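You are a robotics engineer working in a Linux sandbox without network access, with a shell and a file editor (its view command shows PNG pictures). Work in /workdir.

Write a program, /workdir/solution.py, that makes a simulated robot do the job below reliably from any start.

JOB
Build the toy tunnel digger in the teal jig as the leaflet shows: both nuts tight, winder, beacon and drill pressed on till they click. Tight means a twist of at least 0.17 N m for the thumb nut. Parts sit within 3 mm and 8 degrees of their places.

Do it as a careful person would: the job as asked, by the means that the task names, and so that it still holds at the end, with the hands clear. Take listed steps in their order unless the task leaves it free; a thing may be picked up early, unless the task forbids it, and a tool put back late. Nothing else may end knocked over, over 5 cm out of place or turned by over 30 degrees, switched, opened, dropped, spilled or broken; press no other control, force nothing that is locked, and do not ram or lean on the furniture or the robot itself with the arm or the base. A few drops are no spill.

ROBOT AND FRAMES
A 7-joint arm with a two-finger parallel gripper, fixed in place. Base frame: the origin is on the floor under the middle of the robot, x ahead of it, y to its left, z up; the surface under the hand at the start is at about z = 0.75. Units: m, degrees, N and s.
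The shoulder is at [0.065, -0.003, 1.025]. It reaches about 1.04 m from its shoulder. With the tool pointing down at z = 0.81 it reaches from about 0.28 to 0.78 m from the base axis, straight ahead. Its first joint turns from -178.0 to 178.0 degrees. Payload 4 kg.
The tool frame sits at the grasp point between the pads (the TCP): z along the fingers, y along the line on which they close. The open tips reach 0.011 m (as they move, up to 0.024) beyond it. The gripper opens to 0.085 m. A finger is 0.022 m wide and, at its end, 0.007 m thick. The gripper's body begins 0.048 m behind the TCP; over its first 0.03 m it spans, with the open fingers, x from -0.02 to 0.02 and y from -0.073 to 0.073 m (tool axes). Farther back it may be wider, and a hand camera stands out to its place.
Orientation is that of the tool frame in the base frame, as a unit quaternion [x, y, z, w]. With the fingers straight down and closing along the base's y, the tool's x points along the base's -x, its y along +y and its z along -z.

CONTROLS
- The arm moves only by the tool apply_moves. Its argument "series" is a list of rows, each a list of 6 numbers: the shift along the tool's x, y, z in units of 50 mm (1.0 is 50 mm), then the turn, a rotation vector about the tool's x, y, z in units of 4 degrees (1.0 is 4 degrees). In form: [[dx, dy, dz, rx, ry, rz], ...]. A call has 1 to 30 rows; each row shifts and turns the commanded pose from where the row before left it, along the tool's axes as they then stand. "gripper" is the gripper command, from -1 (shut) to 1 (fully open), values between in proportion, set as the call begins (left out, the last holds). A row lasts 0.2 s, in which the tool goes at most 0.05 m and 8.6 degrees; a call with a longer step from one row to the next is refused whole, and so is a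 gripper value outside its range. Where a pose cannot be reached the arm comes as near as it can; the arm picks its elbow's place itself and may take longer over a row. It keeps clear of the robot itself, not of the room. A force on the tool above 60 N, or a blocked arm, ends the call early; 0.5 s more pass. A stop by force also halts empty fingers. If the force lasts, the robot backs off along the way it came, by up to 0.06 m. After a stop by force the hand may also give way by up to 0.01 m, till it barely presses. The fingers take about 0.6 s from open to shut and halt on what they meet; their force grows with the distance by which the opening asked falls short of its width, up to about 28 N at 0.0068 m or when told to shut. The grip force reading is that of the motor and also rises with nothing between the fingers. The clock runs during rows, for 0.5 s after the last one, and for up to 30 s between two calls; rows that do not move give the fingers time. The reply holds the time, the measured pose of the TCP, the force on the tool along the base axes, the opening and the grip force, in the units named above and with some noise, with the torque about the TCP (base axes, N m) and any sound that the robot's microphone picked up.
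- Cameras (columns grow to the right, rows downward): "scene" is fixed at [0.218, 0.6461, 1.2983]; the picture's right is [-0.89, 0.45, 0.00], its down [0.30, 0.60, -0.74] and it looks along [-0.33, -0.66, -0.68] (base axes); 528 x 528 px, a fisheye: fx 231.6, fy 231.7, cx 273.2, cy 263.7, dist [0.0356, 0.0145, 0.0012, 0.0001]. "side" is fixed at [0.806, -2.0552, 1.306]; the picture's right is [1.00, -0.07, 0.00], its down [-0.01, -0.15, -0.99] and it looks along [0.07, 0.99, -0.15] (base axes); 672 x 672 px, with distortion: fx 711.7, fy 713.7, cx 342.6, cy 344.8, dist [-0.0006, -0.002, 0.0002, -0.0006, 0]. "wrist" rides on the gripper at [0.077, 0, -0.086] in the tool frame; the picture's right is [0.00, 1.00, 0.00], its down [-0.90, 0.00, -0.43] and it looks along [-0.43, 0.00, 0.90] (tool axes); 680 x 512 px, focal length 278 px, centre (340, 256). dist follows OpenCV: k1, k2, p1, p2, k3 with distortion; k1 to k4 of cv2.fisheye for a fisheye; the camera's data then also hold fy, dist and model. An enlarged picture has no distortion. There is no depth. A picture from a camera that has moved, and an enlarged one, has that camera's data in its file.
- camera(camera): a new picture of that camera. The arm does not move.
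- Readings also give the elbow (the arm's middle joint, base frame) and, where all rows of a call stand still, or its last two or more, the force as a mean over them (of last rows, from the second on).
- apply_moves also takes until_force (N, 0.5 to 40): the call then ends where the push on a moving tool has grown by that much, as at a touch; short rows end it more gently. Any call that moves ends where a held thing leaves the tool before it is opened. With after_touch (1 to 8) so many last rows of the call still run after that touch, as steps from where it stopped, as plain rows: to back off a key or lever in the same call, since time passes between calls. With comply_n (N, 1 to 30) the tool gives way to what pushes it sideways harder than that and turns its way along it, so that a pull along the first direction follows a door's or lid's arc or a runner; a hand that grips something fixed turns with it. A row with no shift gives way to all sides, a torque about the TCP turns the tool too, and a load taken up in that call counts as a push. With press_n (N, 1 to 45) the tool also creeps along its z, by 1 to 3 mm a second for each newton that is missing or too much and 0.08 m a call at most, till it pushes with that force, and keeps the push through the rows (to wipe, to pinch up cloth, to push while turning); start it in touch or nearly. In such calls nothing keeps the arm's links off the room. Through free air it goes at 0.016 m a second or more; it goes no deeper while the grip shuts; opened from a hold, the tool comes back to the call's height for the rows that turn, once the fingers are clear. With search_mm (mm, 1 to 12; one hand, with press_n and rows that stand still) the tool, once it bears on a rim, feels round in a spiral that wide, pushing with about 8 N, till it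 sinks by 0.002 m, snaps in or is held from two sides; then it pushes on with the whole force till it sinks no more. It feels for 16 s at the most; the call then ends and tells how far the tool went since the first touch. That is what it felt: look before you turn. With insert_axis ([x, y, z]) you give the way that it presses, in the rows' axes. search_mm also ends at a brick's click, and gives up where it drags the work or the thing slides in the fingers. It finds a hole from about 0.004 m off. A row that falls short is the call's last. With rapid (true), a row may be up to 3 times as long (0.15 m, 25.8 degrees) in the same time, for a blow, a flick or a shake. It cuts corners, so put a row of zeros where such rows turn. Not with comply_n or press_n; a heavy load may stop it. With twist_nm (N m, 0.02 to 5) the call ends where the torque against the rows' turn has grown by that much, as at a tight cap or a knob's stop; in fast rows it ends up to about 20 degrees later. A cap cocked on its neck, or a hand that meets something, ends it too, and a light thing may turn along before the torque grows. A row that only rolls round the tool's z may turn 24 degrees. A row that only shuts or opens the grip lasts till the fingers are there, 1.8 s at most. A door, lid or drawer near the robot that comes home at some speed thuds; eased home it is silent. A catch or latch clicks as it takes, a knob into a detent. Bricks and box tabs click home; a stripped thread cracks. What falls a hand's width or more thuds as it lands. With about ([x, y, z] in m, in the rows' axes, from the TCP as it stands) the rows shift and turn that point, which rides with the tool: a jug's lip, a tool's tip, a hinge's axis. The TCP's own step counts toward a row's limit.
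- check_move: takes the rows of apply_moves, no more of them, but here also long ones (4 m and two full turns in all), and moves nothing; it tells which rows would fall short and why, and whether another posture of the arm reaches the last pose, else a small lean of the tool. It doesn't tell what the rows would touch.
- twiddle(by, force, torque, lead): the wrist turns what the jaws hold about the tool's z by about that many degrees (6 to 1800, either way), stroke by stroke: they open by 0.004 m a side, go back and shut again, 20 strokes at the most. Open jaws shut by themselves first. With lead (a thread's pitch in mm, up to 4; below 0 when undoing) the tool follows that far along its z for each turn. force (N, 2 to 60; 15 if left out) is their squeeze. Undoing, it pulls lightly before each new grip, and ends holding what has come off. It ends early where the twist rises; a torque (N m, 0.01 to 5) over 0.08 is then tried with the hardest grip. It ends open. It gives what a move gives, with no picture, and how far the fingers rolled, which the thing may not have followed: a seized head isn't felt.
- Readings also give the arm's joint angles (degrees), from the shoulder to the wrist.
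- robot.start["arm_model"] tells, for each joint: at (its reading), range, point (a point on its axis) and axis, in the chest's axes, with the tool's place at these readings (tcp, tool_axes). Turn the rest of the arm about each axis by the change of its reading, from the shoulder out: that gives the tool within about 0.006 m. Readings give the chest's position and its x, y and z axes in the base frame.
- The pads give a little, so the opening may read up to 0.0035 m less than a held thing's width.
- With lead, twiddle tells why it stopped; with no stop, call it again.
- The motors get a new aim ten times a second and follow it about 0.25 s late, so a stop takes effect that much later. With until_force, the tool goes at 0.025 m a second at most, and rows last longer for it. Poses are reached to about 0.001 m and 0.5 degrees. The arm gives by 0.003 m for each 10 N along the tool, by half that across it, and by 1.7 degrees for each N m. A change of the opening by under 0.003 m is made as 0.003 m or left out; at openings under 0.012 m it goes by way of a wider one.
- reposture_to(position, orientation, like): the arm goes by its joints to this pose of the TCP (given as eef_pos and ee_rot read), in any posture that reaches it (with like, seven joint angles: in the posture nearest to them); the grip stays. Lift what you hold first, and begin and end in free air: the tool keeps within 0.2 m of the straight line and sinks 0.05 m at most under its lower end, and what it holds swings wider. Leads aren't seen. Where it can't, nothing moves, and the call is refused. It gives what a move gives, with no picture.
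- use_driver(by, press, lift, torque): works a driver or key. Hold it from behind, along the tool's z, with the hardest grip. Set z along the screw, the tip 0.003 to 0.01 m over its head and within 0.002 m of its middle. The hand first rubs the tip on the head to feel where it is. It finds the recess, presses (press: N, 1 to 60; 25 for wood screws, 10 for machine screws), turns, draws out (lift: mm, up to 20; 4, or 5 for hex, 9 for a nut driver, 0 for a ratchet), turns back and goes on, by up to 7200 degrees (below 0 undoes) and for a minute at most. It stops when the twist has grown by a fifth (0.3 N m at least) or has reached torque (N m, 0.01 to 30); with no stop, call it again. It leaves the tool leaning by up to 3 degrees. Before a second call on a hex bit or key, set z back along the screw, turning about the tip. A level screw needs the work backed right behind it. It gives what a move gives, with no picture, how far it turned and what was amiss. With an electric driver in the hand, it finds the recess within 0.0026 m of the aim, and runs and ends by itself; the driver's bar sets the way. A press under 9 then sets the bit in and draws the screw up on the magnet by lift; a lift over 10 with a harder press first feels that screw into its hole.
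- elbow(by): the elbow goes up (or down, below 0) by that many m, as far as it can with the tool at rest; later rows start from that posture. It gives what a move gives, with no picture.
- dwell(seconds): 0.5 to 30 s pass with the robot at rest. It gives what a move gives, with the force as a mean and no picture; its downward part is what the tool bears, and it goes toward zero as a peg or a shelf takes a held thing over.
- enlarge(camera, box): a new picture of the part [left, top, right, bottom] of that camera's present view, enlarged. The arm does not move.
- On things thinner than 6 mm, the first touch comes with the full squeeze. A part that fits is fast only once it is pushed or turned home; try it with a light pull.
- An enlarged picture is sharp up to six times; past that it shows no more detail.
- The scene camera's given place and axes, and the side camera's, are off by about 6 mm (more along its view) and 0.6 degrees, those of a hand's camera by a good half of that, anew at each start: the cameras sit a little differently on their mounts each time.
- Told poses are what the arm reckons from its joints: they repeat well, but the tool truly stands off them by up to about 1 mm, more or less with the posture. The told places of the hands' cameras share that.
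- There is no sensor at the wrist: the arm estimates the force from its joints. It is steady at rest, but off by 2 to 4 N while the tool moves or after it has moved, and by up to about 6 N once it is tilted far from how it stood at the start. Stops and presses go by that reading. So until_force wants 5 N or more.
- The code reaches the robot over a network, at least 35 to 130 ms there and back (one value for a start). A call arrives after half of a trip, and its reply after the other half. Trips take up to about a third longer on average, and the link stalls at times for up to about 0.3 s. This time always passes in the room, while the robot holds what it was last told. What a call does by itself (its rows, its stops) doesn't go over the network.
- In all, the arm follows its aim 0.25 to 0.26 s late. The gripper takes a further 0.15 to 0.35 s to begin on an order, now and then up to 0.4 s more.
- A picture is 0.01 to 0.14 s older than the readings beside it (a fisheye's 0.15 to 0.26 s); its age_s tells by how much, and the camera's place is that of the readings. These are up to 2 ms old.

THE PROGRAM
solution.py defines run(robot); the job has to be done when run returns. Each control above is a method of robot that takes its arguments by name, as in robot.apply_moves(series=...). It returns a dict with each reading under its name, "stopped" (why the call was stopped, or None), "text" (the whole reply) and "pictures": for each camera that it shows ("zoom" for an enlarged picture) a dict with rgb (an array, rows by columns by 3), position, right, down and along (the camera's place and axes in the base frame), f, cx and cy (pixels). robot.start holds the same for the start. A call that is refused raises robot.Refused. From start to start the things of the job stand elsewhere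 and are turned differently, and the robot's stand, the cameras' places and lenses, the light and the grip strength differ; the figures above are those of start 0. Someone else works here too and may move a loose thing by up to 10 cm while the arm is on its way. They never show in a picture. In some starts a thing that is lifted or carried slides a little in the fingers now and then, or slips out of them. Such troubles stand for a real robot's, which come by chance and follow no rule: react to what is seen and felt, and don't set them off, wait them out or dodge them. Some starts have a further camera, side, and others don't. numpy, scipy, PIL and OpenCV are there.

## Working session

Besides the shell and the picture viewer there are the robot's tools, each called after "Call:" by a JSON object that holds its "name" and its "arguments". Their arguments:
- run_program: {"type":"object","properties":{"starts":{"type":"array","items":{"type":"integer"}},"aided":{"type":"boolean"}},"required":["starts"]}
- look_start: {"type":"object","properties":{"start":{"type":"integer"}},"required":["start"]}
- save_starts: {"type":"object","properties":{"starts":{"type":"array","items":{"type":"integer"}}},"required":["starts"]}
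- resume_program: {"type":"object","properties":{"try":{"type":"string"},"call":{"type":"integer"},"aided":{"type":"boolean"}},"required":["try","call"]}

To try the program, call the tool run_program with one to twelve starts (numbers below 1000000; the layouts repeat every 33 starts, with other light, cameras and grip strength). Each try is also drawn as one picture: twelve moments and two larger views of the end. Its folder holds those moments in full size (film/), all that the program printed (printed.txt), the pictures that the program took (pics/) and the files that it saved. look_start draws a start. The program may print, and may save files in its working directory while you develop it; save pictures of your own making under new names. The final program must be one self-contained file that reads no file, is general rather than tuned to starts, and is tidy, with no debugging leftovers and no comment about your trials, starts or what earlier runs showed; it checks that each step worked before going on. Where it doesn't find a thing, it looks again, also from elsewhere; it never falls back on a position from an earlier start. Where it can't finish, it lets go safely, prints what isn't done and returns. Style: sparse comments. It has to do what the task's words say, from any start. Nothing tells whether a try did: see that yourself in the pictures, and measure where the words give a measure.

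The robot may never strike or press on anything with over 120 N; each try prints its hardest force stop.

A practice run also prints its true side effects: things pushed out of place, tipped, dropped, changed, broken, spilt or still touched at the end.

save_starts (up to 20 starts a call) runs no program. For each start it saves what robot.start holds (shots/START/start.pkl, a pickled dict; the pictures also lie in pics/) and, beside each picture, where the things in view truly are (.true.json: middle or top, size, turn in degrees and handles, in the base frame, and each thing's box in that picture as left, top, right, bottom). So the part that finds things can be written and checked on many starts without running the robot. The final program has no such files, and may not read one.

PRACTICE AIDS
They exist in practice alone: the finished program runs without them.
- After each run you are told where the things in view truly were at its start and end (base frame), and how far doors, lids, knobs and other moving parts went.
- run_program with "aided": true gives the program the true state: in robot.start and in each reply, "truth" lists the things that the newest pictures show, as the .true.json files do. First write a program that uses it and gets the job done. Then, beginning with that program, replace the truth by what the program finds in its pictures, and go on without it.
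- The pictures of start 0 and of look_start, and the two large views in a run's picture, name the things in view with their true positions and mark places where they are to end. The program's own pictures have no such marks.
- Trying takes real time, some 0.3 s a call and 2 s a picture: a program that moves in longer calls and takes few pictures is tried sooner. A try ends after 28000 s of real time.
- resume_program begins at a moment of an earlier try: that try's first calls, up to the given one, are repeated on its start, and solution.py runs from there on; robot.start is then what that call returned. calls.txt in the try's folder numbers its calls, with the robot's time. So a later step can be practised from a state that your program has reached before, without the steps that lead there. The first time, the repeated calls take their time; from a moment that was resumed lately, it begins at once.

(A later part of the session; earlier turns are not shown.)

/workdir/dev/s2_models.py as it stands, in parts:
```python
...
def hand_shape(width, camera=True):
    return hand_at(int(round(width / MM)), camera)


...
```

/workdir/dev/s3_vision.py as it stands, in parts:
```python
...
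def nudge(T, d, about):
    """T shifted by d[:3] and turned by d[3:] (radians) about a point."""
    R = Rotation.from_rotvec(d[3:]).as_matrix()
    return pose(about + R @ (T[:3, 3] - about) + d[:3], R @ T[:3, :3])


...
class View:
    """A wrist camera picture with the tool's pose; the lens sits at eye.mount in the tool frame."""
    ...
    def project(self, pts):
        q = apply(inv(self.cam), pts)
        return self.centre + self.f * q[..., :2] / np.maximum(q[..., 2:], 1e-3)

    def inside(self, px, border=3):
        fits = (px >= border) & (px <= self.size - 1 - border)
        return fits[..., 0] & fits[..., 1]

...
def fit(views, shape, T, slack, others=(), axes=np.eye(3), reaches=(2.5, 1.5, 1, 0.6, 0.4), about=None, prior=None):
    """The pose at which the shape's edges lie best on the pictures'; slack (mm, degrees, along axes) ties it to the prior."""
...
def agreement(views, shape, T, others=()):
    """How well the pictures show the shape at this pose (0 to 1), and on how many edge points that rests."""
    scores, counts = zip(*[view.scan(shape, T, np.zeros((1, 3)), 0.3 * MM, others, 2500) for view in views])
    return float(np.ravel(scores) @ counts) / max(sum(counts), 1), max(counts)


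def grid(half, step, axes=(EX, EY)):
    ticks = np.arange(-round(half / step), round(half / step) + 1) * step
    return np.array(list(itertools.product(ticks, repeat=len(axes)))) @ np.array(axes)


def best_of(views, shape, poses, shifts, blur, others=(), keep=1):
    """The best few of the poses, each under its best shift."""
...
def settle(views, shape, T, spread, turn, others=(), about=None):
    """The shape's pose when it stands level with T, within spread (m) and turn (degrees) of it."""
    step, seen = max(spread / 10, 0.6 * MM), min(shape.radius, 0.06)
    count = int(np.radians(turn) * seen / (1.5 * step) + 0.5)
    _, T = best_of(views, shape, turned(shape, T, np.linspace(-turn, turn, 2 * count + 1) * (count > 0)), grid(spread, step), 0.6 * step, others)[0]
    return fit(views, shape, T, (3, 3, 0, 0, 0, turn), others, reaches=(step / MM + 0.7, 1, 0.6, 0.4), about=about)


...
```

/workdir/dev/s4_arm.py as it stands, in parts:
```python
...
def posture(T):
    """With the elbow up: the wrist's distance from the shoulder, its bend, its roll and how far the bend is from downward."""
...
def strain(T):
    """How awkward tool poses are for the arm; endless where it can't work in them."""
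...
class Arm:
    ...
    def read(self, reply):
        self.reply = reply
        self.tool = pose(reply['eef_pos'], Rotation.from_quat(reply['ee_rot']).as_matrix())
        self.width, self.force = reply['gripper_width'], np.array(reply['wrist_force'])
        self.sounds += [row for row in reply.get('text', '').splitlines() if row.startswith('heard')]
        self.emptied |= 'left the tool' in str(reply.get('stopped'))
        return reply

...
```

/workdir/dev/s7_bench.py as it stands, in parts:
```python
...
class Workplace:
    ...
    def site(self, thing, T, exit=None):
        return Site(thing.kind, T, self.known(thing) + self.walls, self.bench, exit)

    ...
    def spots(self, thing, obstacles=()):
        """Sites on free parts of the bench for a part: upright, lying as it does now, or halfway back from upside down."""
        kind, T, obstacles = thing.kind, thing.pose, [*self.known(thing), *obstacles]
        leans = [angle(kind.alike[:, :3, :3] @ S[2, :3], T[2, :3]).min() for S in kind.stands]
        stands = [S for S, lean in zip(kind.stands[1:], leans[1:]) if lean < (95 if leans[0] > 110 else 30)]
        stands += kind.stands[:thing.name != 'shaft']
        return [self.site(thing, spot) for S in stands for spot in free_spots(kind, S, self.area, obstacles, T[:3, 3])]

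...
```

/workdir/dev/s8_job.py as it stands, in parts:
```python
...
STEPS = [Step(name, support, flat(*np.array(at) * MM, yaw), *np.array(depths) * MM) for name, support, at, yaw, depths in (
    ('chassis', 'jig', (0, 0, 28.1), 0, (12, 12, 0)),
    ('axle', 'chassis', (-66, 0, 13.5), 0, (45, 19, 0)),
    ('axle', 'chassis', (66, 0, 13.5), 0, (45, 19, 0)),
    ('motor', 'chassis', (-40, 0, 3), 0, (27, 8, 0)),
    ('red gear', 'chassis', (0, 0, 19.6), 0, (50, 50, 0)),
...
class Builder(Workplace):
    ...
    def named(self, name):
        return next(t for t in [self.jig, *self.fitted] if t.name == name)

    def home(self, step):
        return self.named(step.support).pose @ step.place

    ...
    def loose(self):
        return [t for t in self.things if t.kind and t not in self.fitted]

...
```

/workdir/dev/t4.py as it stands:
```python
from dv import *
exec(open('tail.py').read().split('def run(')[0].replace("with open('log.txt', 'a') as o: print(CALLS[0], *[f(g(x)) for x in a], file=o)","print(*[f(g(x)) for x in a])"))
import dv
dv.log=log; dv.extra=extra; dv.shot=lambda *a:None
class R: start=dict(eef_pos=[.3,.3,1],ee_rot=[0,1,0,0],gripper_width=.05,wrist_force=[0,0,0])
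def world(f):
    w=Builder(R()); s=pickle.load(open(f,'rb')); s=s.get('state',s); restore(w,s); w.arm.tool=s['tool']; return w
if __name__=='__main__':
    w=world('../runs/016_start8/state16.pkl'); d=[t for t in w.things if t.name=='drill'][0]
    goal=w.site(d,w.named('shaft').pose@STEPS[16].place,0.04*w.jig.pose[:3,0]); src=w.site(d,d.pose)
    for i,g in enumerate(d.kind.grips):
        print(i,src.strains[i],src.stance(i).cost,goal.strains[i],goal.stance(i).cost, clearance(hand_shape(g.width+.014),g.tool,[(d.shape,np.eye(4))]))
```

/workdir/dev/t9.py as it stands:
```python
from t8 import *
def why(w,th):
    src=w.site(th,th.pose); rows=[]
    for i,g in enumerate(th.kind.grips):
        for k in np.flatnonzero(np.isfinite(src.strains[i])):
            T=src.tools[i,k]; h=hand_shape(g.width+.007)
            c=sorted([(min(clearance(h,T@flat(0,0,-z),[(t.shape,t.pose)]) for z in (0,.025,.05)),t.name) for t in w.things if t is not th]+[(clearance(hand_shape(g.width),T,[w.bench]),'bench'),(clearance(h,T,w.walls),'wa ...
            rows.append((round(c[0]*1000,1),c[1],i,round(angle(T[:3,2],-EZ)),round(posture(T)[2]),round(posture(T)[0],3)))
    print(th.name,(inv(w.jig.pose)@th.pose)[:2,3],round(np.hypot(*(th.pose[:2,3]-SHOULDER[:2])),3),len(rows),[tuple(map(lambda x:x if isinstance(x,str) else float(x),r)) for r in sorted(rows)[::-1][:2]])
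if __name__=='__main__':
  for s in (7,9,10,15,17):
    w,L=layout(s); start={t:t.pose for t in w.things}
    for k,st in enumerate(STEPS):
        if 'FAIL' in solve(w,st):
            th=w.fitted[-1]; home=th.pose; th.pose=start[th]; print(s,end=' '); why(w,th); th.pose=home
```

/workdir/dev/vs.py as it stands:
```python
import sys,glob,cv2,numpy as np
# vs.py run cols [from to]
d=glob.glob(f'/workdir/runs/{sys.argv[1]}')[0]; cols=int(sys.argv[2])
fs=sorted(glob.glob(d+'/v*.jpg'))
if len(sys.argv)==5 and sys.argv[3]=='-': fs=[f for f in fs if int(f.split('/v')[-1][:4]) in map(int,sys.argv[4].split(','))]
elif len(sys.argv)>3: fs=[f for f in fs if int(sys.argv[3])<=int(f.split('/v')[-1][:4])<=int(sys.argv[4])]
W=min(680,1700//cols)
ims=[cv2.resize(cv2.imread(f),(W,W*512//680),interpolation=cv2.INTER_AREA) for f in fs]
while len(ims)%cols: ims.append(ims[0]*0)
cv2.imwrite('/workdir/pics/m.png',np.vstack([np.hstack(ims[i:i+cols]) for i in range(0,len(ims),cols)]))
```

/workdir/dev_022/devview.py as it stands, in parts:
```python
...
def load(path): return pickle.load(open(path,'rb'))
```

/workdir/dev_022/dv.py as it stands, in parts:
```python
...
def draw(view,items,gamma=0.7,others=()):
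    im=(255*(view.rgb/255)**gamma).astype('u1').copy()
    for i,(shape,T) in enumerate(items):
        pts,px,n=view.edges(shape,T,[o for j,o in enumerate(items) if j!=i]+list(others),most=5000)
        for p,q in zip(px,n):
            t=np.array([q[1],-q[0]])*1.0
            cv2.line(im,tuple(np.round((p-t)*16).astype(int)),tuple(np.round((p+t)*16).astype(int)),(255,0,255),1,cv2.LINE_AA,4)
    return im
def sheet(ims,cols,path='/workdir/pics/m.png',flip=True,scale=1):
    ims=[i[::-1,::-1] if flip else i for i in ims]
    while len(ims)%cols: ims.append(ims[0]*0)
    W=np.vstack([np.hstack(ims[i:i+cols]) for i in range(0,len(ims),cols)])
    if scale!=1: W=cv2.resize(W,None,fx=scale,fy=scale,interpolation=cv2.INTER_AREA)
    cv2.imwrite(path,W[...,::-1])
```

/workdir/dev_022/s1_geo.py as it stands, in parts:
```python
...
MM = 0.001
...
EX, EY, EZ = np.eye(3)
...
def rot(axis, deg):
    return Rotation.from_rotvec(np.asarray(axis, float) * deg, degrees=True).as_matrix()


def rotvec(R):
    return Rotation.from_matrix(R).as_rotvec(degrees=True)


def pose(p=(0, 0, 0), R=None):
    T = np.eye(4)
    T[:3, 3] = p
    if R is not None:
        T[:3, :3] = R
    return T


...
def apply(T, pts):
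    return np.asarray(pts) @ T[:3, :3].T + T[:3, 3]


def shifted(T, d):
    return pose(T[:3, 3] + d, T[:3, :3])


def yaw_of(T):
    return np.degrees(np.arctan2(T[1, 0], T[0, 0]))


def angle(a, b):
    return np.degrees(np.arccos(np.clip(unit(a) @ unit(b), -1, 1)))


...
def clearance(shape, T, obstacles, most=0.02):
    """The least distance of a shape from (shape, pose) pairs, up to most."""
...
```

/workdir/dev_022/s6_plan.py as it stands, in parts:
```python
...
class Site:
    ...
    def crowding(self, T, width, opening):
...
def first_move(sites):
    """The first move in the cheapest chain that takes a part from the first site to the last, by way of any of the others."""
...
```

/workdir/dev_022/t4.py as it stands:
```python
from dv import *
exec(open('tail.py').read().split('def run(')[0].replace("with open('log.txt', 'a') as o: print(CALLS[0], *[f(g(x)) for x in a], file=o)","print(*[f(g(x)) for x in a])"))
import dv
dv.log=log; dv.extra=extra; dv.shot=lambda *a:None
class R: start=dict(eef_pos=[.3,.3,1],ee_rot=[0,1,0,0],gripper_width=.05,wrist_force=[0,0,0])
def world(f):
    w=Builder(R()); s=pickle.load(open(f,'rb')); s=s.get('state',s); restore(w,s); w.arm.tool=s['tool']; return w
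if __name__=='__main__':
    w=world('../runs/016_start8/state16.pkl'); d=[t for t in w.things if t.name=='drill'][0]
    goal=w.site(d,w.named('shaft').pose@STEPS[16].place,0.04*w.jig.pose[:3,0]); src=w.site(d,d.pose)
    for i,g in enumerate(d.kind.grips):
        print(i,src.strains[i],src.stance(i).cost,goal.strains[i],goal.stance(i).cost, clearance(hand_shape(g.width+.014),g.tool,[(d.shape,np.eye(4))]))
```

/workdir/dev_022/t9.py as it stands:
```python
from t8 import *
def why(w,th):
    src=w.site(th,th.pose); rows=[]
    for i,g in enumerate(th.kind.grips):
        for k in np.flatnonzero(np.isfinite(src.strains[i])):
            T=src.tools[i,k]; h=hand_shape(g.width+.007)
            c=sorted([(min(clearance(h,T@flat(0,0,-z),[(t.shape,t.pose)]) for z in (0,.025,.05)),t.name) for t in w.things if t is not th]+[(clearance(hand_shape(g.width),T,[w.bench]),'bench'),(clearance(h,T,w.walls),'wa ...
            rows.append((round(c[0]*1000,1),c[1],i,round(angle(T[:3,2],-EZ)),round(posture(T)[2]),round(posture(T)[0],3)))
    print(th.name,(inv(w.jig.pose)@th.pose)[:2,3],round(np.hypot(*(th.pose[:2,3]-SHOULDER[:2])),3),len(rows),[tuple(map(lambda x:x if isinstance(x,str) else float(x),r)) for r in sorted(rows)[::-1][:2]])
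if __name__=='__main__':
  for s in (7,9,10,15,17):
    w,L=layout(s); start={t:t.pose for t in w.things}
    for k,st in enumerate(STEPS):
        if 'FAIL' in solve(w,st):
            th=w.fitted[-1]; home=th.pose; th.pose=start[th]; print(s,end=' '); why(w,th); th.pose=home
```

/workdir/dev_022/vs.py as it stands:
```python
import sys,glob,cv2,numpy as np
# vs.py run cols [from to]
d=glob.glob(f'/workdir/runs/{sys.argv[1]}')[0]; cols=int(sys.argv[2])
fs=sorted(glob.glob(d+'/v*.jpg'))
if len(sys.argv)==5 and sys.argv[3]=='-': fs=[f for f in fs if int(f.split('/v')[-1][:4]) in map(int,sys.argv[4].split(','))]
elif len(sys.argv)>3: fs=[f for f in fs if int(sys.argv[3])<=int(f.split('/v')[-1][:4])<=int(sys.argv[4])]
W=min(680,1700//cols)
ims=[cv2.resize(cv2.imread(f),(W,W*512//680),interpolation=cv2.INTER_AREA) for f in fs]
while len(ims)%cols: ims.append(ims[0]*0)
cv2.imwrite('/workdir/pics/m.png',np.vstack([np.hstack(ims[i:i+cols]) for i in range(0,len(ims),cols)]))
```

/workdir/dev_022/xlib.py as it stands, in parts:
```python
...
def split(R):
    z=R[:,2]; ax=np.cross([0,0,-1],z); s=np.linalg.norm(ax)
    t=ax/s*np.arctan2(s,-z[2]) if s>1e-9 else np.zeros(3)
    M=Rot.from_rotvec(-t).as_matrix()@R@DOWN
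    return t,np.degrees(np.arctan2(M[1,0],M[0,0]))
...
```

```bash
cd /workdir/runs && sed -n '/=== step 1 /,$p' 023_start12/log.txt | head -12 | cut -c1-220; ls 023_start12/pics | tail -12; echo; sed -n '/=== step 4 /,$p' 023_start18/log.txt | head -12 | cut -c1-220; echo;  sed -n '/=== step 13 /,$p' 023_start21/log.txt | head -10 | cut -c1-220; echo; sed -n '/=== step 7 /,/=== step 11 /p' 023_start29/log.txt | grep -v stroke | cut -c1-200
```

```text
65 === step 1 axle clock 127.70 real 326.34
65 plan axle 4.24 0.00 0.365 1.88 True tilt 0.00 roll 62.99
70 inspect axle (0.61 0.00) 387 moved (-0.723 -0.271 -0.00) 0.0819
77 toy chassis 0.155 0.202 925 (1.30 2.60 0.00) 1.29
77 hold 0.0998 (0.274 0.687 0.005) 0.5 | 0.098 (0.00 0.3 6.00) -3.60 | 0.0725 (-9.90 1.70 5.50) 11.10 | w 13.60 
77 TROUBLE the axle lies askew in the fingers
79 hold 0.109 (0.169 0.574 0.002) 0.3 | 0.0973 (0.1 0.2 6.30) -3.30 | 0.0609 (7.60 -0.3 0.1) -8.20 | w 13.60 
79 TROUBLE the axle lies askew in the fingers
81 hold 0.0717 (0.173 0.517 0.002) 0.2 | 0.0857 (0.00 0.2 7.80) -3.70 | 0.114 (-5.50 0.9 3.60) 8.70 | w 13.60 SLID
81 TROUBLE the axle lies askew in the fingers
83 hold 0.0989 (0.191 0.751 0.002) 0.4 | 0.105 (0.1 0.4 6.90) -3.10 | 0.123 (2.20 0.6 4.50) -3.20 | w 13.60 SLID
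83 TROUBLE the axle lies askew in the fingers
098_zoom.json
098_zoom.png
100_zoom.json
100_zoom.png
103_zoom.json
103_zoom.png
105_zoom.json
105_zoom.png
107_zoom.json
107_zoom.png
109_zoom.json
109_zoom.png

171 === step 4 red gear clock 310.50 real 545.49
171 plan red gear 3.63 0.00 0.0193 1.61 True tilt 0.00 roll 7.71
174 inspect red gear (0.53) 478 moved (-1.20 -0.6 0.00) 0.156
181 toy chassis 0.749 0.748 471 (-0.656 -0.147 -0.00) 0.0851
181 hold 0.484 (-0.223 0.019 -0.024) 1.50 | 0.446 (0.1 -0.1 -1.00) 2.10 | 0.324 (1.30 -0.00 -2.10) 0.2 | w 14.00 
181 support chassis 0.747 471 (-0.004 -0.001 -0.00) 0.00142 tilt 0.00 posture (0.7 91.80 57.40 0.00)
181 TROUBLE the red gear has slid too far in the fingers
183 hold 0.499 (-0.46 -0.72 -0.009) 0.2 | 0.496 (0.1 -0.7 -1.20) 0.3 | 0.345 (1.20 -0.8 -2.20) -1.30 | w 14.00 
188 plan red gear 3.62 0.00 0.00843 1.61 True tilt 0.00 roll -3.37
191 inspect red gear (0.58) 478 moved (1.20 0.8 0.00) 0.396
198 toy chassis 0.748 0.749 466 (0.347 -0.012 0.00) 0.00449
198 hold 0.514 (-0.69 -0.003 -0.025) 1.00 | 0.47 (0.00 -0.00 -1.10) 0.6 | 0.325 (0.5 -0.00 -1.50) 0.00 | w 14.00 

503 === step 13 beacon clock 854.00 real 1338.90
503 plan beacon 3.97 0.00 0.206 1.76 True tilt 0.00 roll 5.30
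506 inspect beacon (0.83) 80 moved (-0.96 -0.226 0.00) 6.1e-09
514 toy shell 0.689 0.689 195 (0.011 0.395 0.00) 0.032
514 hold 0.819 (-1.00 -0.6 -0.00) 1.00 | 0.719 (-0.00 -0.6 -1.10) 0.2 | 0.639 (-5.30 -0.7 2.70) 9.10 | w 18.00 
514 support cab 0.774 291 (-0.05 -0.147 -0.00) 0.0016 tilt 0.115 posture (0.7 91.30 3.00 0.00)
514 TROUBLE the beacon has slid too far in the fingers
516 hold 0.881 (-0.201 0.181 -0.002) 0.7 | 0.773 (-0.006 0.14 -0.314) 0.8 | 0.69 (-4.10 0.4 2.50) 7.80 | w 18.00 
521 plan beacon 3.78 0.00 0.00966 1.77 True tilt 0.00 roll -3.86
524 inspect beacon (0.82) 80 moved (-0.347 0.183 0.00) 6.69e-09

157 === step 7 shell clock 270.40 real 537.86
157 plan shell 4.65 0.6 0.875 1.18 True tilt 24.00 roll -9.57
160 inspect shell (0.81 0.02 0.45 0.02) 766 moved (0.442 0.616 0.00) 0.00368
168 toy chassis 0.00 0.00 0 (0.00 0.00 0.00) -2.37e-15
168 hold 0.734 (0.583 0.126 0.211) 0.7 | 0.0737 (-5.20 0.2 11.40) -0.3 | 0.627 (1.10 0.1 -0.8) 0.00 | w 56.00 
168 support chassis 0.00 0 (0.00 0.00 0.00) -8.14e-16 tilt 24.24 posture (0.7 85.30 98.30 24.20)
170 toy chassis 0.403 0.398 403 (-0.018 0.713 0.00) -0.055
170 hold 0.744 (0.623 0.167 0.241) -0.1 | 0.522 (-0.5 0.1 1.90) 1.30 | 0.61 (0.94 0.146 -0.72) -0.6 | w 56.00 
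170 support chassis 0.406 402 (0.013 0.001 0.00) -0.00116 tilt 23.24 posture (0.6 75.40 102.60 23.90)
174 insert (-0.1 0.7 2.90) force (-0.634 0.498 0.6) ()
175   grope 
176   groped (-3.40 -2.40 1.40) force (4.50 1.50 -1.60) ()
180 toy chassis 0.38 0.1 56 (-0.8 -1.30 -0.00) -0.94
180 placed shell 0.303 0.774 612 (-2.10 -2.00 0.00) -1.10 free 0.844 (-2.20 -1.90 0.8) (0.2 -0.1 -1.10)
180 NOT SEATED
180 === step 8 nut clock 327.00 real 625.92
180 plan nut 4.69 0.00 0.00834 2.68 True tilt 0.00 roll 0.61
183 inspect nut (0.64) 153 moved (0.107 0.685 0.00) 1.69e-09
191 toy shell 0.688 0.68 234 (-0.355 -0.663 0.00) -0.0494
191 hold 0.78 (-0.95 0.348 -0.01) -0.5 | 0.468 (-0.1 0.3 -1.20) -0.4 | 0.61 (-0.632 0.377 -0.617) -0.2 | w 24.80 
191 support chassis 0.26 44 (0.109 0.599 -0.00) 0.398 tilt 0.115 posture (0.7 86.80 -95.00 0.1)
194 insert (-0.00 0.3 13.50) force (-0.5 0.8 1.60) ()
195   grope stopped in row 2: it sank and bears again, or is held from two sides; 
195   groped (-2.20 -2.10 6.20) force (0.423 -0.146 0.1) ()
199 toy shell 0.865 0.865 200 (-0.06 0.17 0.00) 0.129
199 placed nut 0.734 0.814 150 (-1.60 -1.80 0.00) 3.48e-10 free 0.831 (-1.40 -2.10 0.7) (-0.397 0.065 0.00)
298 toy shell 0.307 0.743 269 (3.40 0.9 0.00) 1.52
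298 placed nut 0.0298 0.852 120 (-3.20 -1.80 0.00) 3.4e-10 free 0.875 (-3.70 -1.70 1.10) (0.13 -0.392 -0.00)
298 NOT SEATED
298 === step 9 nut clock 533.10 real 877.27
298 plan nut 3.71 0.3 0.421 0.99 True tilt 12.00 roll -88.22
303 inspect nut (0.48) 150 moved (0.446 0.769 0.00) 1.81e-09
310 toy shell 0.747 0.731 236 (-0.98 -0.133 0.00) 0.108
310 hold 0.752 (0.354 -0.279 0.071) 0.3 | 0.654 (0.034 -0.24 0.057) 1.10 | 0.529 (2.50 -0.5 4.40) -16.70 | w 24.80 
310 support chassis 0.0244 104 (0.368 -0.356 0.00) 0.636 tilt 12.06 posture (0.6 61.00 -11.30 2.10)
312 toy shell 0.861 0.861 280 (-0.013 0.31 0.00) -0.023
312 hold 0.584 (0.066 0.14 0.015) -0.2 | 0.514 (0.046 0.127 0.08) -0.3 | 0.454 (1.50 0.1 5.10) -16.70 | w 24.80 
312 support chassis 0.00 32 (0.263 -0.97 -0.00) 0.00255 tilt 11.53 posture (0.6 54.90 -13.40 3.10)
316 insert (0.00 1.10 13.30) force (-1.50 -0.7 -0.3) ()
317   grope stopped in row 2: it sank and bears again, or is held from two sides; 
317   groped (-2.40 -1.50 6.30) force (0.00 1.90 0.1) ()
321 toy shell 0.835 0.834 246 (0.084 -0.272 0.00) 0.00695
321 placed nut 0.164 0.779 150 (-2.80 -1.10 0.00) 1.16e-10 free 0.805 (-2.80 -0.9 0.9) (-0.112 -0.047 -0.00)
426 toy shell 0.895 0.895 206 (0.273 0.488 0.00) -0.404
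426 placed nut 0.835 0.831 120 (-2.60 -1.10 0.00) 1.18e-09 free 0.874 (-3.20 -1.10 1.20) (-0.046 -0.064 0.00)
426 === step 10 winder clock 750.00 real 1196.64
426 plan winder 3.90 0.00 0.771 1.13 True tilt 0.00 roll -53.47
430 inspect winder (0.8 0.36) 215 moved (-0.183 0.878 0.00) 0.862
438 toy shell 0.707 0.707 160 (1.10 0.2 0.00) -0.0125
438 hold 0.701 (0.517 -0.09 0.003) 0.7 | 0.619 (-0.017 -0.026 0.91) 0.8 | 0.576 (-0.095 0.186 0.99) 0.9 | w 4.70 
438 support motor 0.0522 14 (-0.002 -0.582 -0.00) -8.31e-05 tilt 0.162 posture (0.7 90.80 83.40 0.2)
440 toy shell 0.648 0.652 232 (-0.749 0.648 0.00) 0.207
440 hold 0.656 (-0.101 0.385 -0.00) -0.00 | 0.577 (0.005 0.321 -0.051) -0.2 | 0.576 (-1.00 1.00 1.10) 0.5 | w 4.70 
440 support motor 0.00834 27 (0.129 -0.088 0.00) 5.29e-05 tilt 0.513 posture (0.7 78.20 82.00 0.5)
441 TROUBLE the winder has slid too far in the fingers
443 hold 0.801 (-0.571 -0.648 0.003) -0.1 | 0.499 (0.2 -0.9 7.00) -6.90 | 0.626 (-0.4 -1.30 -0.3) -0.1 | w 4.70 
448 plan winder 3.16 0.00 0.0124 1.15 True tilt 0.00 roll -4.97
451 inspect winder (0.74 0.3) 190 moved (0.369 -0.624 0.00) 0.641
458 toy shell 0.66 0.666 157 (0.721 -0.724 0.00) -0.159
458 hold 0.617 (-0.046 0.14 -0.001) 0.2 | 0.536 (0.00 0.1 1.20) -0.8 | 0.469 (-4.20 -0.00 0.1) 3.90 | w 4.70 
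458 support motor 0.0494 17 (-0.037 -0.546 -0.00) -0.00015 tilt 0.115 posture (0.7 90.90 83.30 0.1)
460 toy shell 0.674 0.677 222 (-1.10 0.3 0.00) 0.106
460 hold 0.656 (0.059 -0.104 -0.002) 0.2 | 0.609 (0.008 0.343 0.343) 0.00 | 0.553 (-1.10 0.3 1.80) 0.5 | w 4.70 
460 support motor 0.0441 27 (-0.043 0.477 0.00) -0.00102 tilt 0.473 posture (0.7 77.40 82.40 0.3)
464 insert (-0.2 0.7 12.70) force (-0.2 2.00 0.1) ()
465   grope stopped in row 2: it sank and bears again, or is held from two sides; 
465   groped (-4.70 -0.9 1.90) force (-0.6 2.00 0.4) ()
466 press 10 (-4.70 -0.4 1.90) ()
467 press 16 (-4.70 0.1 1.80) ()
468 press 22 (-4.80 -0.4 0.5) (heard: snap)
472 toy shell 0.764 0.773 106 (0.002 0.197 0.00) -0.486
472 placed winder 0.309 0.785 192 (-4.00 -1.00 0.00) -0.36 free 0.775 (-4.50 -1.10 1.30) (-0.00 -1.00 -0.5)
472 NOT SEATED
472 === step 11 seat clock 830.70 real 1336.29
```

```bash
cd /workdir/dev && cat > t16.py <<'EOF'
from t4 import *
for f,k in (('023_start18/v0181',4),('023_start18/v0198',4),('023_start21/v0514',13),('023_start29/v0440',10)):
    w=world(f'../runs/{f}.pkl'); T=w.home(STEPS[k])@w.grip
    print(f,strain(T),np.round(posture(T),3),sorted([(round(clearance(hand_shape(w.kinds[STEPS[k].name].grips[0].width),T,[(t.shape,t.pose)])*1000,1),t.name) for t in w.things if t is not w.held])[:2], angle(T[:3,2],-EZ))
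w=world('../runs/023_start29/state14.pkl')
for t in w.things:
    if t.name=='pipe': print((inv(w.jig.pose)@t.pose)[:3,3])
print([(t.name,(inv(w.jig.pose)@t.pose)[:3,3]*1000) for t in w.fitted if t.name in('shell','cab','chassis','nut')])
th=[t for t in w.loose() if t.name=='pipe'][0]
g=w.site(th,w.home(STEPS[14]),0.03*EZ)
for i,gr in enumerate(th.kind.grips[:18]):
    best=None
    for k in np.flatnonzero(np.isfinite(g.strains[i])):
        T=g.tools[i,k]; c=sorted([(round(min(clearance(hand_shape(gr.width+.006),shifted(T,z*EZ),[(t.shape,t.pose)]) for z in (0,.01,.02,.03))*1000,1),t.name) for t in w.things if t is not th])[0]
        best=max(best or c,c)
    print(i,best,end=';')
EOF
python t16.py; python vs.py 023_start12 2 - 70; cp ../pics/m.png ../pics/m0.png; ls ../runs/023_start12/pics/*png | sed -n '20,26p'
```

```text
023_start18/v0181 inf [ 0.71 84.79 56.65  1.11] [(np.float64(3.9), 'chassis'), (np.float64(5.6), 'motor')] 1.4759497951246956
023_start18/v0198 inf [ 0.71 83.27 56.77  0.88] [(np.float64(3.9), 'chassis'), (np.float64(5.0), 'motor')] 0.9721798548177004
023_start21/v0514 inf [ 0.72 90.98  2.57  0.3 ] [(np.float64(2.9), 'cab'), (np.float64(6.3), 'seat')] 0.9961614579875481
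023_start29/v0440 inf [ 0.71 87.63 83.07  0.56] [(np.float64(6.4), 'motor'), (np.float64(7.8), 'shell')] 0.7960887913530557
[ 0.37 -0.09 -0.  ]
[ 0.   -0.09  0.  ]
[('chassis', array([ 2.82,  2.14, 28.14])), ('shell', array([ 0.63, -0.51, 58.14])), ('nut', array([-0.3 ,  0.22, 83.54])), ('nut', array([-81.71,  -1.07,  83.57])), ('cab', array([56.41, -0.13, 83.64]))]
0 None;1 None;2 (np.float64(2.4), 'cab');3 (np.float64(2.4), 'cab');4 (np.float64(2.4), 'cab');5 (np.float64(2.4), 'cab');6 (np.float64(1.9), 'beacon');7 (np.float64(1.9), 'beacon');8 (np.float64(1.9), 'beacon');9 (np.float64(1.9), 'beacon');10 (np.float64(-0.9), 'cab');11 (np.float64(-0.9), 'cab');12 (np.float64(-0.9), 'cab');13 (np.float64(-0.9), 'cab');14 (np.float64(-0.2), 'cab');15 (np.float64(-0.2), 'cab');16 (np.float64(-0.2), 'cab');17 (np.float64(-0.2), 'cab');../runs/023_start12/pics/031_zoom.png
../runs/023_start12/pics/032_zoom.png
../runs/023_start12/pics/036_zoom.png
../runs/023_start12/pics/050_zoom.png
../runs/023_start12/pics/060_zoom.png
../runs/023_start12/pics/070_zoom.png
../runs/023_start12/pics/079_zoom.png
```

```bash
cd /workdir/dev && cat > t17.py <<'EOF'
from t9 import *
w=world('../runs/023_start29/state14.pkl')
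for th in [t for t in w.loose() if t.name=='pipe']:
    why(w,th); g=w.site(th,w.home(STEPS[14]),0.03*EZ); s=w.site(th,th.pose)
    print([ (i,round(float(s.stance(i).cost),1),round(float(g.stance(i).cost),1)) for i in range(18)]); print(len(w.spots(th)), first_move([s,*w.spots(th),g]).cost)
EOF
python t17.py; python - <<'EOF'
import cv2,numpy as np
a=[cv2.imread(f'/workdir/runs/023_start12/pics/{n}_zoom.png')[::-1,::-1] for n in ('079','088')] 
import glob; print(sorted(glob.glob('/workdir/runs/023_start12/pics/*png'))[26:30])
EOF
```

```text
pipe [ 0.37 -0.09] 0.668 264 [(3.5, 'self', 31.0, 36.0, 114.0, 0.688), (3.5, 'self', 31.0, 36.0, 111.0, 0.636)]
[(0, 0.0, inf), (1, 0.0, inf), (2, 0.2, inf), (3, 0.4, inf), (4, 0.4, inf), (5, 0.2, inf), (6, 0.6, inf), (7, 0.6, inf), (8, 0.6, inf), (9, 0.6, inf), (10, 0.9, inf), (11, 0.8, inf), (12, 0.8, inf), (13, 0.9, inf), (14, 1.2, inf), (15, 1.1, inf), (16, 1.1, inf), (17, 1.2, inf)]
3 inf
pipe [ 0.   -0.09] 0.593 324 [(3.5, 'self', 31.0, 36.0, 127.0, 0.454), (3.5, 'self', 31.0, 36.0, 124.0, 0.604)]
[(0, 0.0, inf), (1, 0.0, inf), (2, 0.3, inf), (3, 0.2, inf), (4, 0.2, inf), (5, 0.3, inf), (6, 0.6, inf), (7, 0.5, inf), (8, 0.5, inf), (9, 0.6, inf), (10, 1.0, inf), (11, 0.8, inf), (12, 0.8, inf), (13, 1.0, inf), (14, 1.5, inf), (15, 1.0, inf), (16, 1.0, inf), (17, 1.5, inf)]
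3 inf[ WARN:0@0.031] global loadsave.cpp:275 findDecoder imread_('/workdir/runs/023_start12/pics/088_zoom.png'): can't open/read file: check file path/integrity
Traceback (most recent call last):
  File "<stdin>", line 2, in <module>
TypeError: 'NoneType' object is not subscriptable
```

```bash
cd /workdir/dev && cat > t17.py <<'EOF'
from t9 import *
w=world('../runs/023_start29/state14.pkl')
th=[t for t in w.loose() if t.name=='pipe'][0]
g=w.site(th,w.home(STEPS[14]),0.03*EZ)
print(np.round(posture(g.tools[2,0]),3))
for i in (0,2,3,4,6):
    for k in np.flatnonzero(np.isfinite(g.strains[i])):
        T=g.tools[i,k]; gr=th.kind.grips[i]
        f=lambda wd,zs: sorted([(round(float(min(clearance(hand_shape(wd),shifted(T,z*EZ),[(t.shape,t.pose)]) for z in zs))*1000,1),t.name) for t in w.things if t is not th])[0]
        a=f(gr.width+.006,(0,.009,.02,.03))
        if a[0]>0.5: print(i,k,round(float(g.strains[i,k]),2),f(gr.width,(0,)),a,g.crowding(T,gr.width,gr.width+.006), clearance(hand_shape(gr.width+.006),T,g.obstacles))
EOF
python t17.py; ls ../runs/023_start12/pics/*png | sed -n '27,30p'
```

```text
[ 0.72 89.88 91.84 11.99]
2 23 0.94 (1.0, 'cab') (2.4, 'cab') inf 0.002404284837386788
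3 23 1.0 (1.0, 'cab') (2.4, 'cab') inf 0.002404284837386788
4 11 1.0 (1.0, 'cab') (2.4, 'cab') inf 0.0024042848373866874
6 23 0.78 (-0.2, 'cab') (1.9, 'beacon') inf 0.0018744406097253186
../runs/023_start12/pics/085_zoom.png
../runs/023_start12/pics/093_zoom.png
../runs/023_start12/pics/096_zoom.png
../runs/023_start12/pics/098_zoom.png
```

```bash
cd /workdir/dev && python - <<'EOF'
import cv2,numpy as np
P='/workdir/runs/023_start12/'
a=[cv2.imread(P+f)[::-1,::-1] for f in ('pics/093_zoom.png','pics/096_zoom.png')]
a=[(255*(i/255)**.7).astype('u1') for i in a]
import glob
f=sorted(glob.glob('/workdir/runs/023_start5/v*.jpg'))[-4:]; print(f)
b=[cv2.imread(x) for x in f[:2]]
cv2.imwrite('/workdir/pics/m.png',cv2.resize(np.vstack([np.hstack(a),np.hstack(b)]),None,fx=.85,fy=.85,interpolation=cv2.INTER_AREA))
EOF
sed -n '71,77p' ../runs/023_start12/replies.txt | cut -c1-330
```

```text
['/workdir/runs/023_start5/v00931.jpg', '/workdir/runs/023_start5/v0096.jpg', '/workdir/runs/023_start5/v0098.jpg', '/workdir/runs/023_start5/v0102.jpg']
71 apply_moves {'series': 7, 'until_force': 6.0} {'stopped': None, 'clock': 140.7, 'eef_pos': [0.231, 0.5905, 0.8424], 'ee_rot': [0.368, 0.93, -0.001, -0.001], 'wrist_force': [2.3, 0.1, -1.5], 'torque': [0.05, 0.13, 0.05], 'gripper_width': 0.026, 'grasp_force': 0.0, 'joint angles': [66.4, 53.1, -16.2, 62.8, 13.9, 66.0, 54.8], 'e
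72 apply_moves {'series': 2, 'until_force': 6.0} {'stopped': None, 'clock': 141.7, 'eef_pos': [0.2299, 0.591, 0.8398], 'ee_rot': [0.368, 0.93, -0.001, -0.001], 'wrist_force': [2.4, 0.2, -1.0], 'torque': [0.07, 0.33, 0.05], 'gripper_width': 0.026, 'grasp_force': 0.0, 'joint angles': [66.5, 53.3, -16.1, 62.9, 13.9, 65.7, 54.6], 'e
73 apply_moves {'series': 7, 'until_force': 6} {'stopped': None, 'clock': 143.7, 'eef_pos': [0.2309, 0.5905, 0.8195], 'ee_rot': [0.368, 0.93, -0.001, -0.001], 'wrist_force': [1.7, 0.6, -1.4], 'torque': [-0.05, 0.29, -0.08], 'gripper_width': 0.026, 'grasp_force': 0.1, 'joint angles': [66.4, 54.6, -15.9, 64.0, 14.3, 63.3, 54.4], '
74 apply_moves {'series': 1, 'gripper': -1.0} {'stopped': None, 'clock': 144.9, 'eef_pos': [0.2308, 0.5905, 0.8197], 'ee_rot': [0.368, 0.93, -0.001, -0.002], 'wrist_force': [2.2, 0.4, -1.4], 'mean force': [1.85, 0.42, -1.4], 'torque': [0.03, 0.42, -0.1], 'gripper_width': 0.0139, 'grasp_force': 40.1, 'joint angles': [66.4, 54.6, 
75 apply_moves {'series': 3} {'stopped': None, 'clock': 146.1, 'eef_pos': [0.2313, 0.5908, 0.8408], 'ee_rot': [0.368, 0.93, -0.001, -0.002], 'wrist_force': [0.5, -0.8, 1.3], 'torque': [0.05, 0.1, -0.27], 'gripper_width': 0.0139, 'grasp_force': 21.9, 'joint angles': [66.3, 53.3, -16.3, 62.8, 14.0, 65.8, 54.7], 'elbow': [0.2001, 0
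76 apply_moves {'series': 12} {'stopped': None, 'clock': 149.2, 'eef_pos': [0.3625, 0.5397, 0.8957], 'ee_rot': [0.379, 0.925, 0.004, 0.001], 'wrist_force': [0.2, -0.2, -0.1], 'mean force': [0.49, 0.03, -0.76], 'torque': [0.07, -0.15, -0.04], 'gripper_width': 0.0136, 'grasp_force': 39.7, 'joint angles': [53.9, 50.0, -15.6, 58.6, 
77 enlarge {'camera': 'wrist', 'box': [287, 172, 555, 374]} {'stopped': None, '2.54 times; it has an f, cx and cy of its own': ''} '2.54 times; it has an f, cx and cy of its own'
```

View /workdir/pics/m.png

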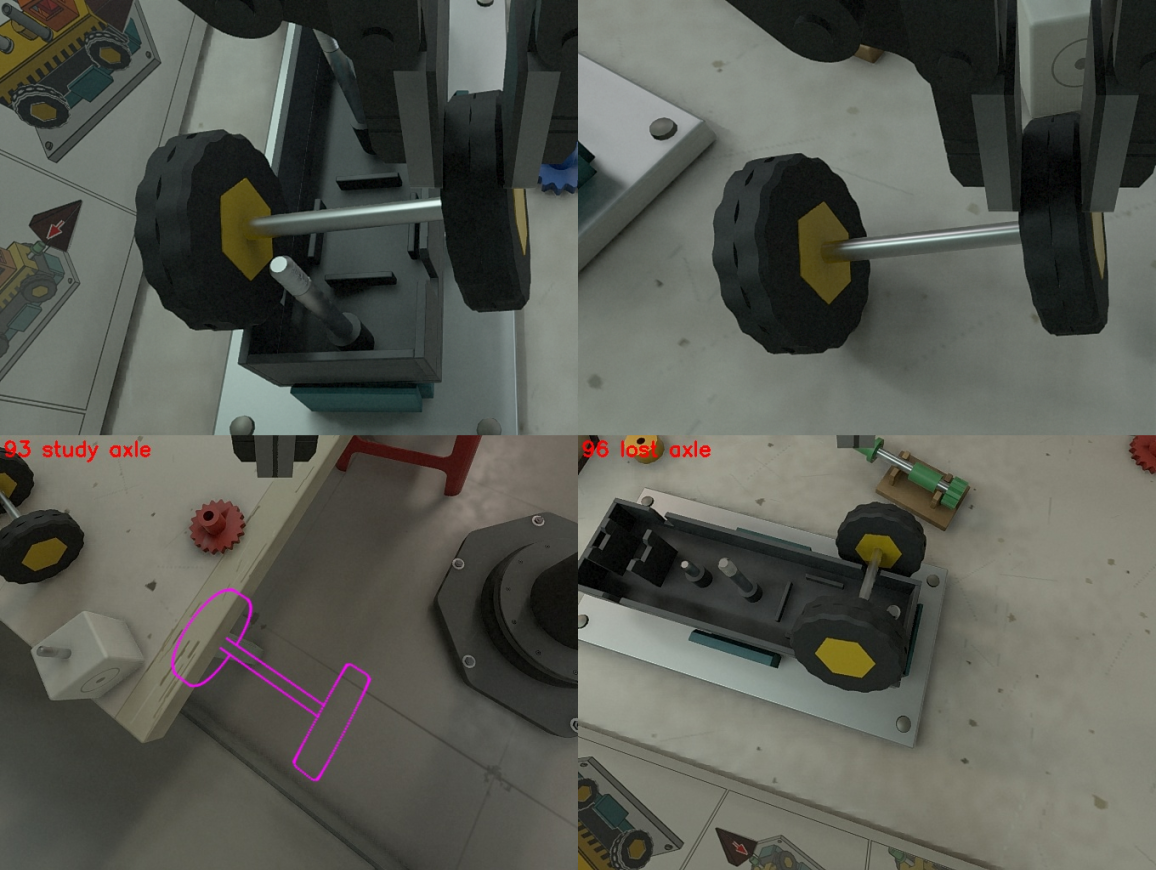

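```bash
cd /workdir/dev && for d in ../runs/02[23]_*; do echo -n "$(basename $d): "; sed -n '/=== step 1 /,/=== step 3 /p' $d/log.txt | grep ' hold ' | head -4 | awk '{printf "%s/%s ", $3, $(NF-($NF=="SLID"))}'; echo; done; sed -n '/=== step 1 /,/=== step 2 /p' ../runs/023_start17/log.txt | cut -c1-170 | head -24
cat > t18.py <<'EOF'
from t4 import *
import json
from PIL import Image
def zoom(run,n,w):
    j=json.load(open(f'{run}/pics/{n}_zoom.json')); j['rgb']=np.array(Image.open(f'{run}/pics/{n}_zoom.png'))[...,:3]
    return View(j,w.arm,0.0136)
run='../runs/023_start12'; w=world(run+'/state1.pkl'); sh=w.kinds['axle'].shape
ims=[]
for n in ('093','096'):
    v=zoom(run,n,w); best=[]
    for g in w.kinds['axle'].grips[:2]:
        E=v.tool@inv(g.tool)
        P=[nudge(E,np.r_[0,0,0,np.radians(a)*v.tool[:3,0]+np.radians(b)*v.tool[:3,2]],v.tool[:3,3]) for a in range(-14,15,2) for b in range(-10,11,2)]
        for s,T in best_of([v],sh,P,grid(.006,.001,(v.tool[:3,0],v.tool[:3,2])),.8*MM):
            T=fit([v],sh,T,(3,3,3,5,5,5)); best.append((agreement([v],sh,T)[0],T,g))
    s,T,g=max(best,key=lambda b:b[0]); D=inv(v.tool)@T@g.tool; print(s,D[:3,3]*1000,rotvec(D[:3,:3]))
    ims.append(draw(v,[(sh,T)]))
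sheet(ims,2,scale=.8)
EOF
python t18.py
```

```text
022_start14: 0.453/14.00 0.576/14.00 
022_start16: 0.471/14.10 0.529/14.10 
022_start2: 0.139/14.00 0.515/14.00 0.571/14.00 0.6/14.00 
022_start29: 0.463/14.00 
022_start4: 0.457/14.00 0.456/14.00 0.494/14.00 
022_start9: 0.446/14.10 0.458/14.10 
023_start11: 0.47/14.10 0.588/14.10 
023_start12: 0.0998/13.60 0.109/13.60 0.0717/13.60 0.0989/13.60 
023_start15: 0.476/14.00 0.517/14.00 
023_start17: 0.395/13.90 0.461/13.90 0.436/13.90 0.454/13.90 
023_start18: 0.41/14.00 0.458/14.00 
023_start19: 0.472/14.00 0.548/14.00 
023_start21: 0.459/13.90 0.558/13.90 
023_start23: 0.458/14.10 0.507/14.10 
023_start29: 0.476/14.00 0.554/14.00 
023_start5: 
023_start6: 0.409/14.00 0.532/14.00 
023_start9: 0.444/14.10 0.481/14.10 
53 === step 1 axle clock 101.20 real 312.69
53 plan axle 3.89 0.00 0.0462 1.85 True tilt 0.00 roll 18.50
57 inspect axle (0.52 0.00) 385 moved (-0.486 -0.359 0.00) 0.267
64 toy chassis 0.558 0.556 854 (0.52 0.768 0.00) 0.0256
64 hold 0.395 (-0.235 0.053 -0.012) -0.2 | 0.275 (-0.00 0.1 -2.10) 0.7 | 0.288 (-1.60 0.6 -2.00) 2.80 | w 13.90 
64 support chassis 0.562 836 (0.009 0.001 0.00) 0.00221 tilt 0.256 posture (0.6 71.00 63.60 0.2)
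67 insert (-0.3 -0.1 3.20) force (-1.30 -0.9 1.70) ()
68   grope 
69   groped (-0.4 -2.70 7.80) force (3.50 -0.1 -0.9) ()
72 toy chassis 0.232 0.261 812 (-0.074 -0.197 0.00) 3.56
72 hold 0.461 (0.673 0.438 0.017) 1.00 | 0.448 (0.283 0.53 0.92) 0.8 | 0.388 (5.50 -1.00 1.30) -6.30 | w 13.90 
72 support chassis 0.274 694 (-0.116 -0.09 0.00) 0.133 tilt 0.697 posture (0.6 70.70 64.70 0.7)
74 insert (-0.5 0.1 55.10) force (-0.7 0.7 2.50) ()
77 toy chassis 0.248 0.276 760 (-0.255 0.111 -0.00) -0.31
77 hold 0.436 (0.178 0.053 0.001) -0.1 | 0.389 (0.01 0.032 0.43) -0.2 | 0.233 (1.00 0.7 -1.30) -0.1 | w 13.90 
77 support chassis 0.25 756 (-0.01 0.049 -0.00) -0.087 tilt 2.03 posture (0.6 68.10 67.00 1.70)
78 insert (0.3 0.8 55.30) force (-1.00 1.80 1.10) ()
81 toy chassis 0.252 0.338 768 (-0.1 -1.80 0.00) -2.40
81 hold 0.454 (0.253 -0.169 0.001) 0.1 | 0.397 (0.01 -0.193 0.59) 0.1 | 0.333 (4.00 -0.3 0.5) -5.30 | w 13.90 
81 support chassis 0.338 820 (-0.008 -0.032 0.00) -0.00305 tilt 1.34 posture (0.6 69.40 66.80 1.20)
82 insert (-0.3 0.1 31.00) force (-1.30 -0.8 1.80) ()
83 TROUBLE the axle does not go in
85 hold 0.522 (-0.192 -0.043 0.005) -0.5 | 0.464 (0.022 -0.034 0.313) -1.00 | 0.413 (0.413 0.242 0.431) -1.70 | w 13.90 
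90 plan axle 3.98 0.00 0.128 1.85 True tilt 0.00 roll 51.20
0.37282493710517883 [ 0.51 -0.09  2.27] [ -0.17  -1.92 -11.69]
0.3551110327243805 [ 5.98 -0.41 -5.32] [  0.1   -1.57 -13.08]
```

```bash
cd /workdir/dev && cat >> t18.py <<'EOF'
v=zoom(run,'093',w); c=w.named('chassis'); a=draw(v,[(c.shape,c.pose),(w.jig.shape,w.jig.pose)])
T=settle([v],c.shape,c.pose,.01,6); print(agreement([v],c.shape,T),(inv(c.pose)@T)[:3,3],yaw_of(inv(c.pose)@T))
F=fit([v],c.shape,T,(3,3,3,5,5,5)); print(agreement([v],c.shape,F),(inv(c.pose)@F)[:3,3],rotvec((inv(c.pose)@F)[:3,:3]))
print(agreement([v],w.jig.shape,w.jig.pose,[(c.shape,c.pose)]))
sheet([a,ims[0]],2,scale=1)
EOF
python t18.py;  sed -n '/=== step 0 /,/=== step 1 /p' ../runs/023_start12/log.txt | tail -6| cut -c1-200; sed -n '76p' ../runs/023_start12/replies.txt | grep -o 'grip.*' | tail -c 700
```

```text
0.37282493710517883 [ 0.51 -0.09  2.27] [ -0.17  -1.92 -11.69]
0.3551110327243805 [ 5.98 -0.41 -5.32] [  0.1   -1.57 -13.08]
(0.1963004469871521, 983) [0. 0. 0.] 1.8094469047540431
(0.216940239071846, 975) [-0.  0.  0.] [-0.72  0.39  1.77]
(0.30942559242248535, 609)
58 hold 0.527 (0.163 -0.39 -0.049) 0.1 | 0.478 (0.112 -0.387 -0.513) 0.1 | 0.425 (0.178 -0.4 -0.535) 0.1 | w 56.10 
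58 support jig 0.846 235 (-0.002 -0.168 -0.00) -0.024 tilt 0.00 posture (0.6 69.10 -98.90 0.00)
61 insert (0.126 0.037 -0.052) force (1.00 0.1 2.10) ()
65 toy jig 0.827 0.828 576 (-0.124 0.163 0.00) -0.168
65 placed chassis 0.585 0.583 1804 (-0.18 -0.015 0.134) 0.28 free 0.589 (-0.11 -0.051 0.448) (-0.077 -0.014 0.28)
65 === step 1 axle clock 127.70 real 326.34
gripper_width': 0.0136, 'grasp_force': 39.7, 'joint angles': [53.9, 50.0, -15.6, 58.6, 12.5, 72.3, 67.5], 'elbow': [0.254, 0.2562, 1.2967], "joints allow a turn about the tool's z of": [270.0, -120.0]} "clock: 149.2\neef_pos: [0.3625, 0.5397, 0.8957]\nee_rot: [0.379, 0.925, 0.004, 0.001]\nwrist_force: [0.2, -0.2, -0.1]\nmean force: [0.49, 0.03, -0.76]\ntorque: [0.07, -0.15, -0.04]\ngripper_width: 0.0136\ngrasp_force: 39.7\njoint angles: [53.9, 50.0, -15.6, 58.6, 12.5, 72.3, 67.5]\nelbow: [0.254, 0.2562, 1.2967]\njoints allow a turn about the tool's z of: [270.0, -120.0]\nchest position: [0.0001, -0.0002, 1.0248]\nchest axes: [[1.0, 0.0, 0.0], [0.0, 1.0, 0.0001], [0.0, -0.0001, 1.0]]"
```

View /workdir/pics/m.png

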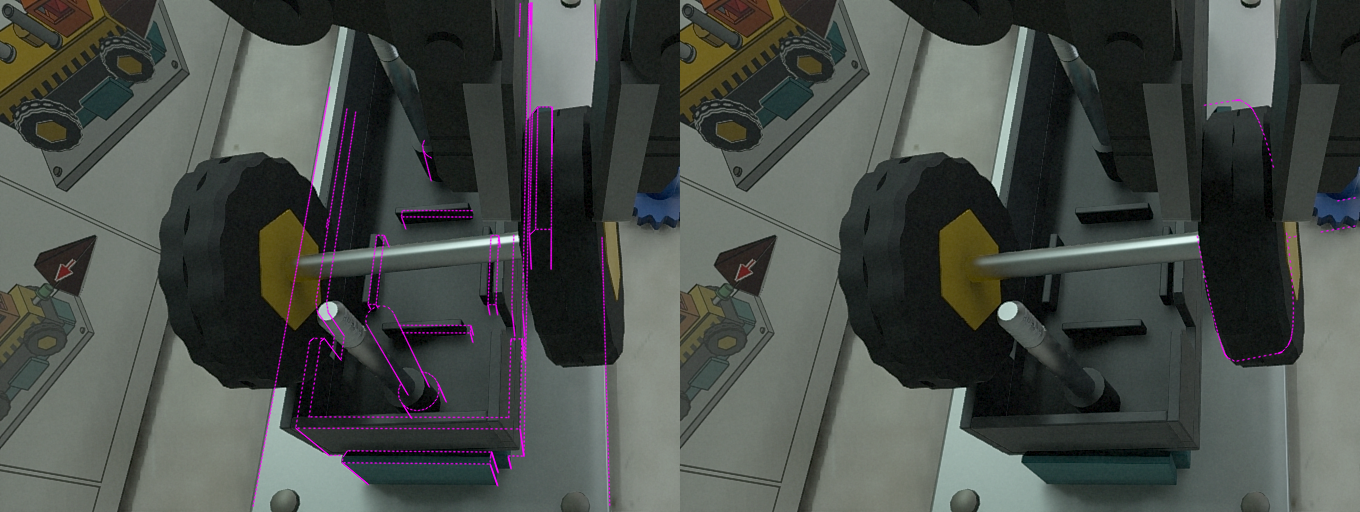

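```bash
cd /workdir/dev && cat > t19.py <<'EOF'
exec(open('t18.py').read().split('ims=[]')[0])
ims=[]
for n in ('093','096'):
    v=zoom(run,n,w); best=[]
    for g in w.kinds['axle'].grips[:2]:
        E=v.tool@inv(g.tool)
        if not v.inside(v.project(apply(E,(0,-.037,0)))): continue
        P=[nudge(E,np.r_[0,0,0,np.radians(a)*v.tool[:3,0]+np.radians(b)*v.tool[:3,2]],v.tool[:3,3]) for a in range(-24,25,2) for b in range(-10,11,2)]
        for s,T in best_of([v],sh,P,grid(.006,.001,(v.tool[:3,0],v.tool[:3,2])),.8*MM):
            T=fit([v],sh,T,(3,3,3,5,5,5)); best.append((agreement([v],sh,T)[0],T,g))
    s,T,g=max(best,key=lambda b:b[0]); D=inv(v.tool)@T@g.tool; print(s,D[:3,3]*1000,rotvec(D[:3,:3]))
    if n=='093':
        A=T; c=w.named('chassis'); O=[(sh,A)]
        P=[c.pose@pose((0,0,abs(a)*.0004),rot(EX,a)@rot(EZ,b)@rot(EY,p)) for a in range(-14,15,2) for b in (-3,0,3) for p in (-2,0,2)]
        C=best_of([v],c.shape,P,grid(.006,.001),.8*MM,O)[0][1]; C=fit([v],c.shape,C,(3,3,3,5,5,5),O); print(agreement([v],c.shape,C,O),(inv(c.pose)@C)[:3,3]*1000,rotvec((inv(c.pose)@C)[:3,:3]),'axle',(inv(c.pose)@A)[:3,3]*1000,clearance(sh,A,[(c.shape,C)]),clearance(hand_shape(.0136),v.tool,[(c.shape,C)]))
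        ims.append(draw(v,[(sh,T),(c.shape,C)]))
sheet(ims,1,scale=1)
print((inv(c.pose)@pose([0.2313, 0.5908, 0.8408]))[:3,3])
EOF
python t19.py
```

```text
0.14954403042793274 [ 0.18 -0.18  0.49] [10.66  2.43 -0.66]
(0.5397106409072876, 876) [0.16 0.62 3.56] [-7.65 -0.14 -0.04] axle [-67.4   -7.73  68.35] 0.005083526616137448 0.02
0.1675330251455307 [ 1.5  -0.3  -3.56] [11.46  3.58 -0.08]
[-0.19 -0.09  0.06]
```

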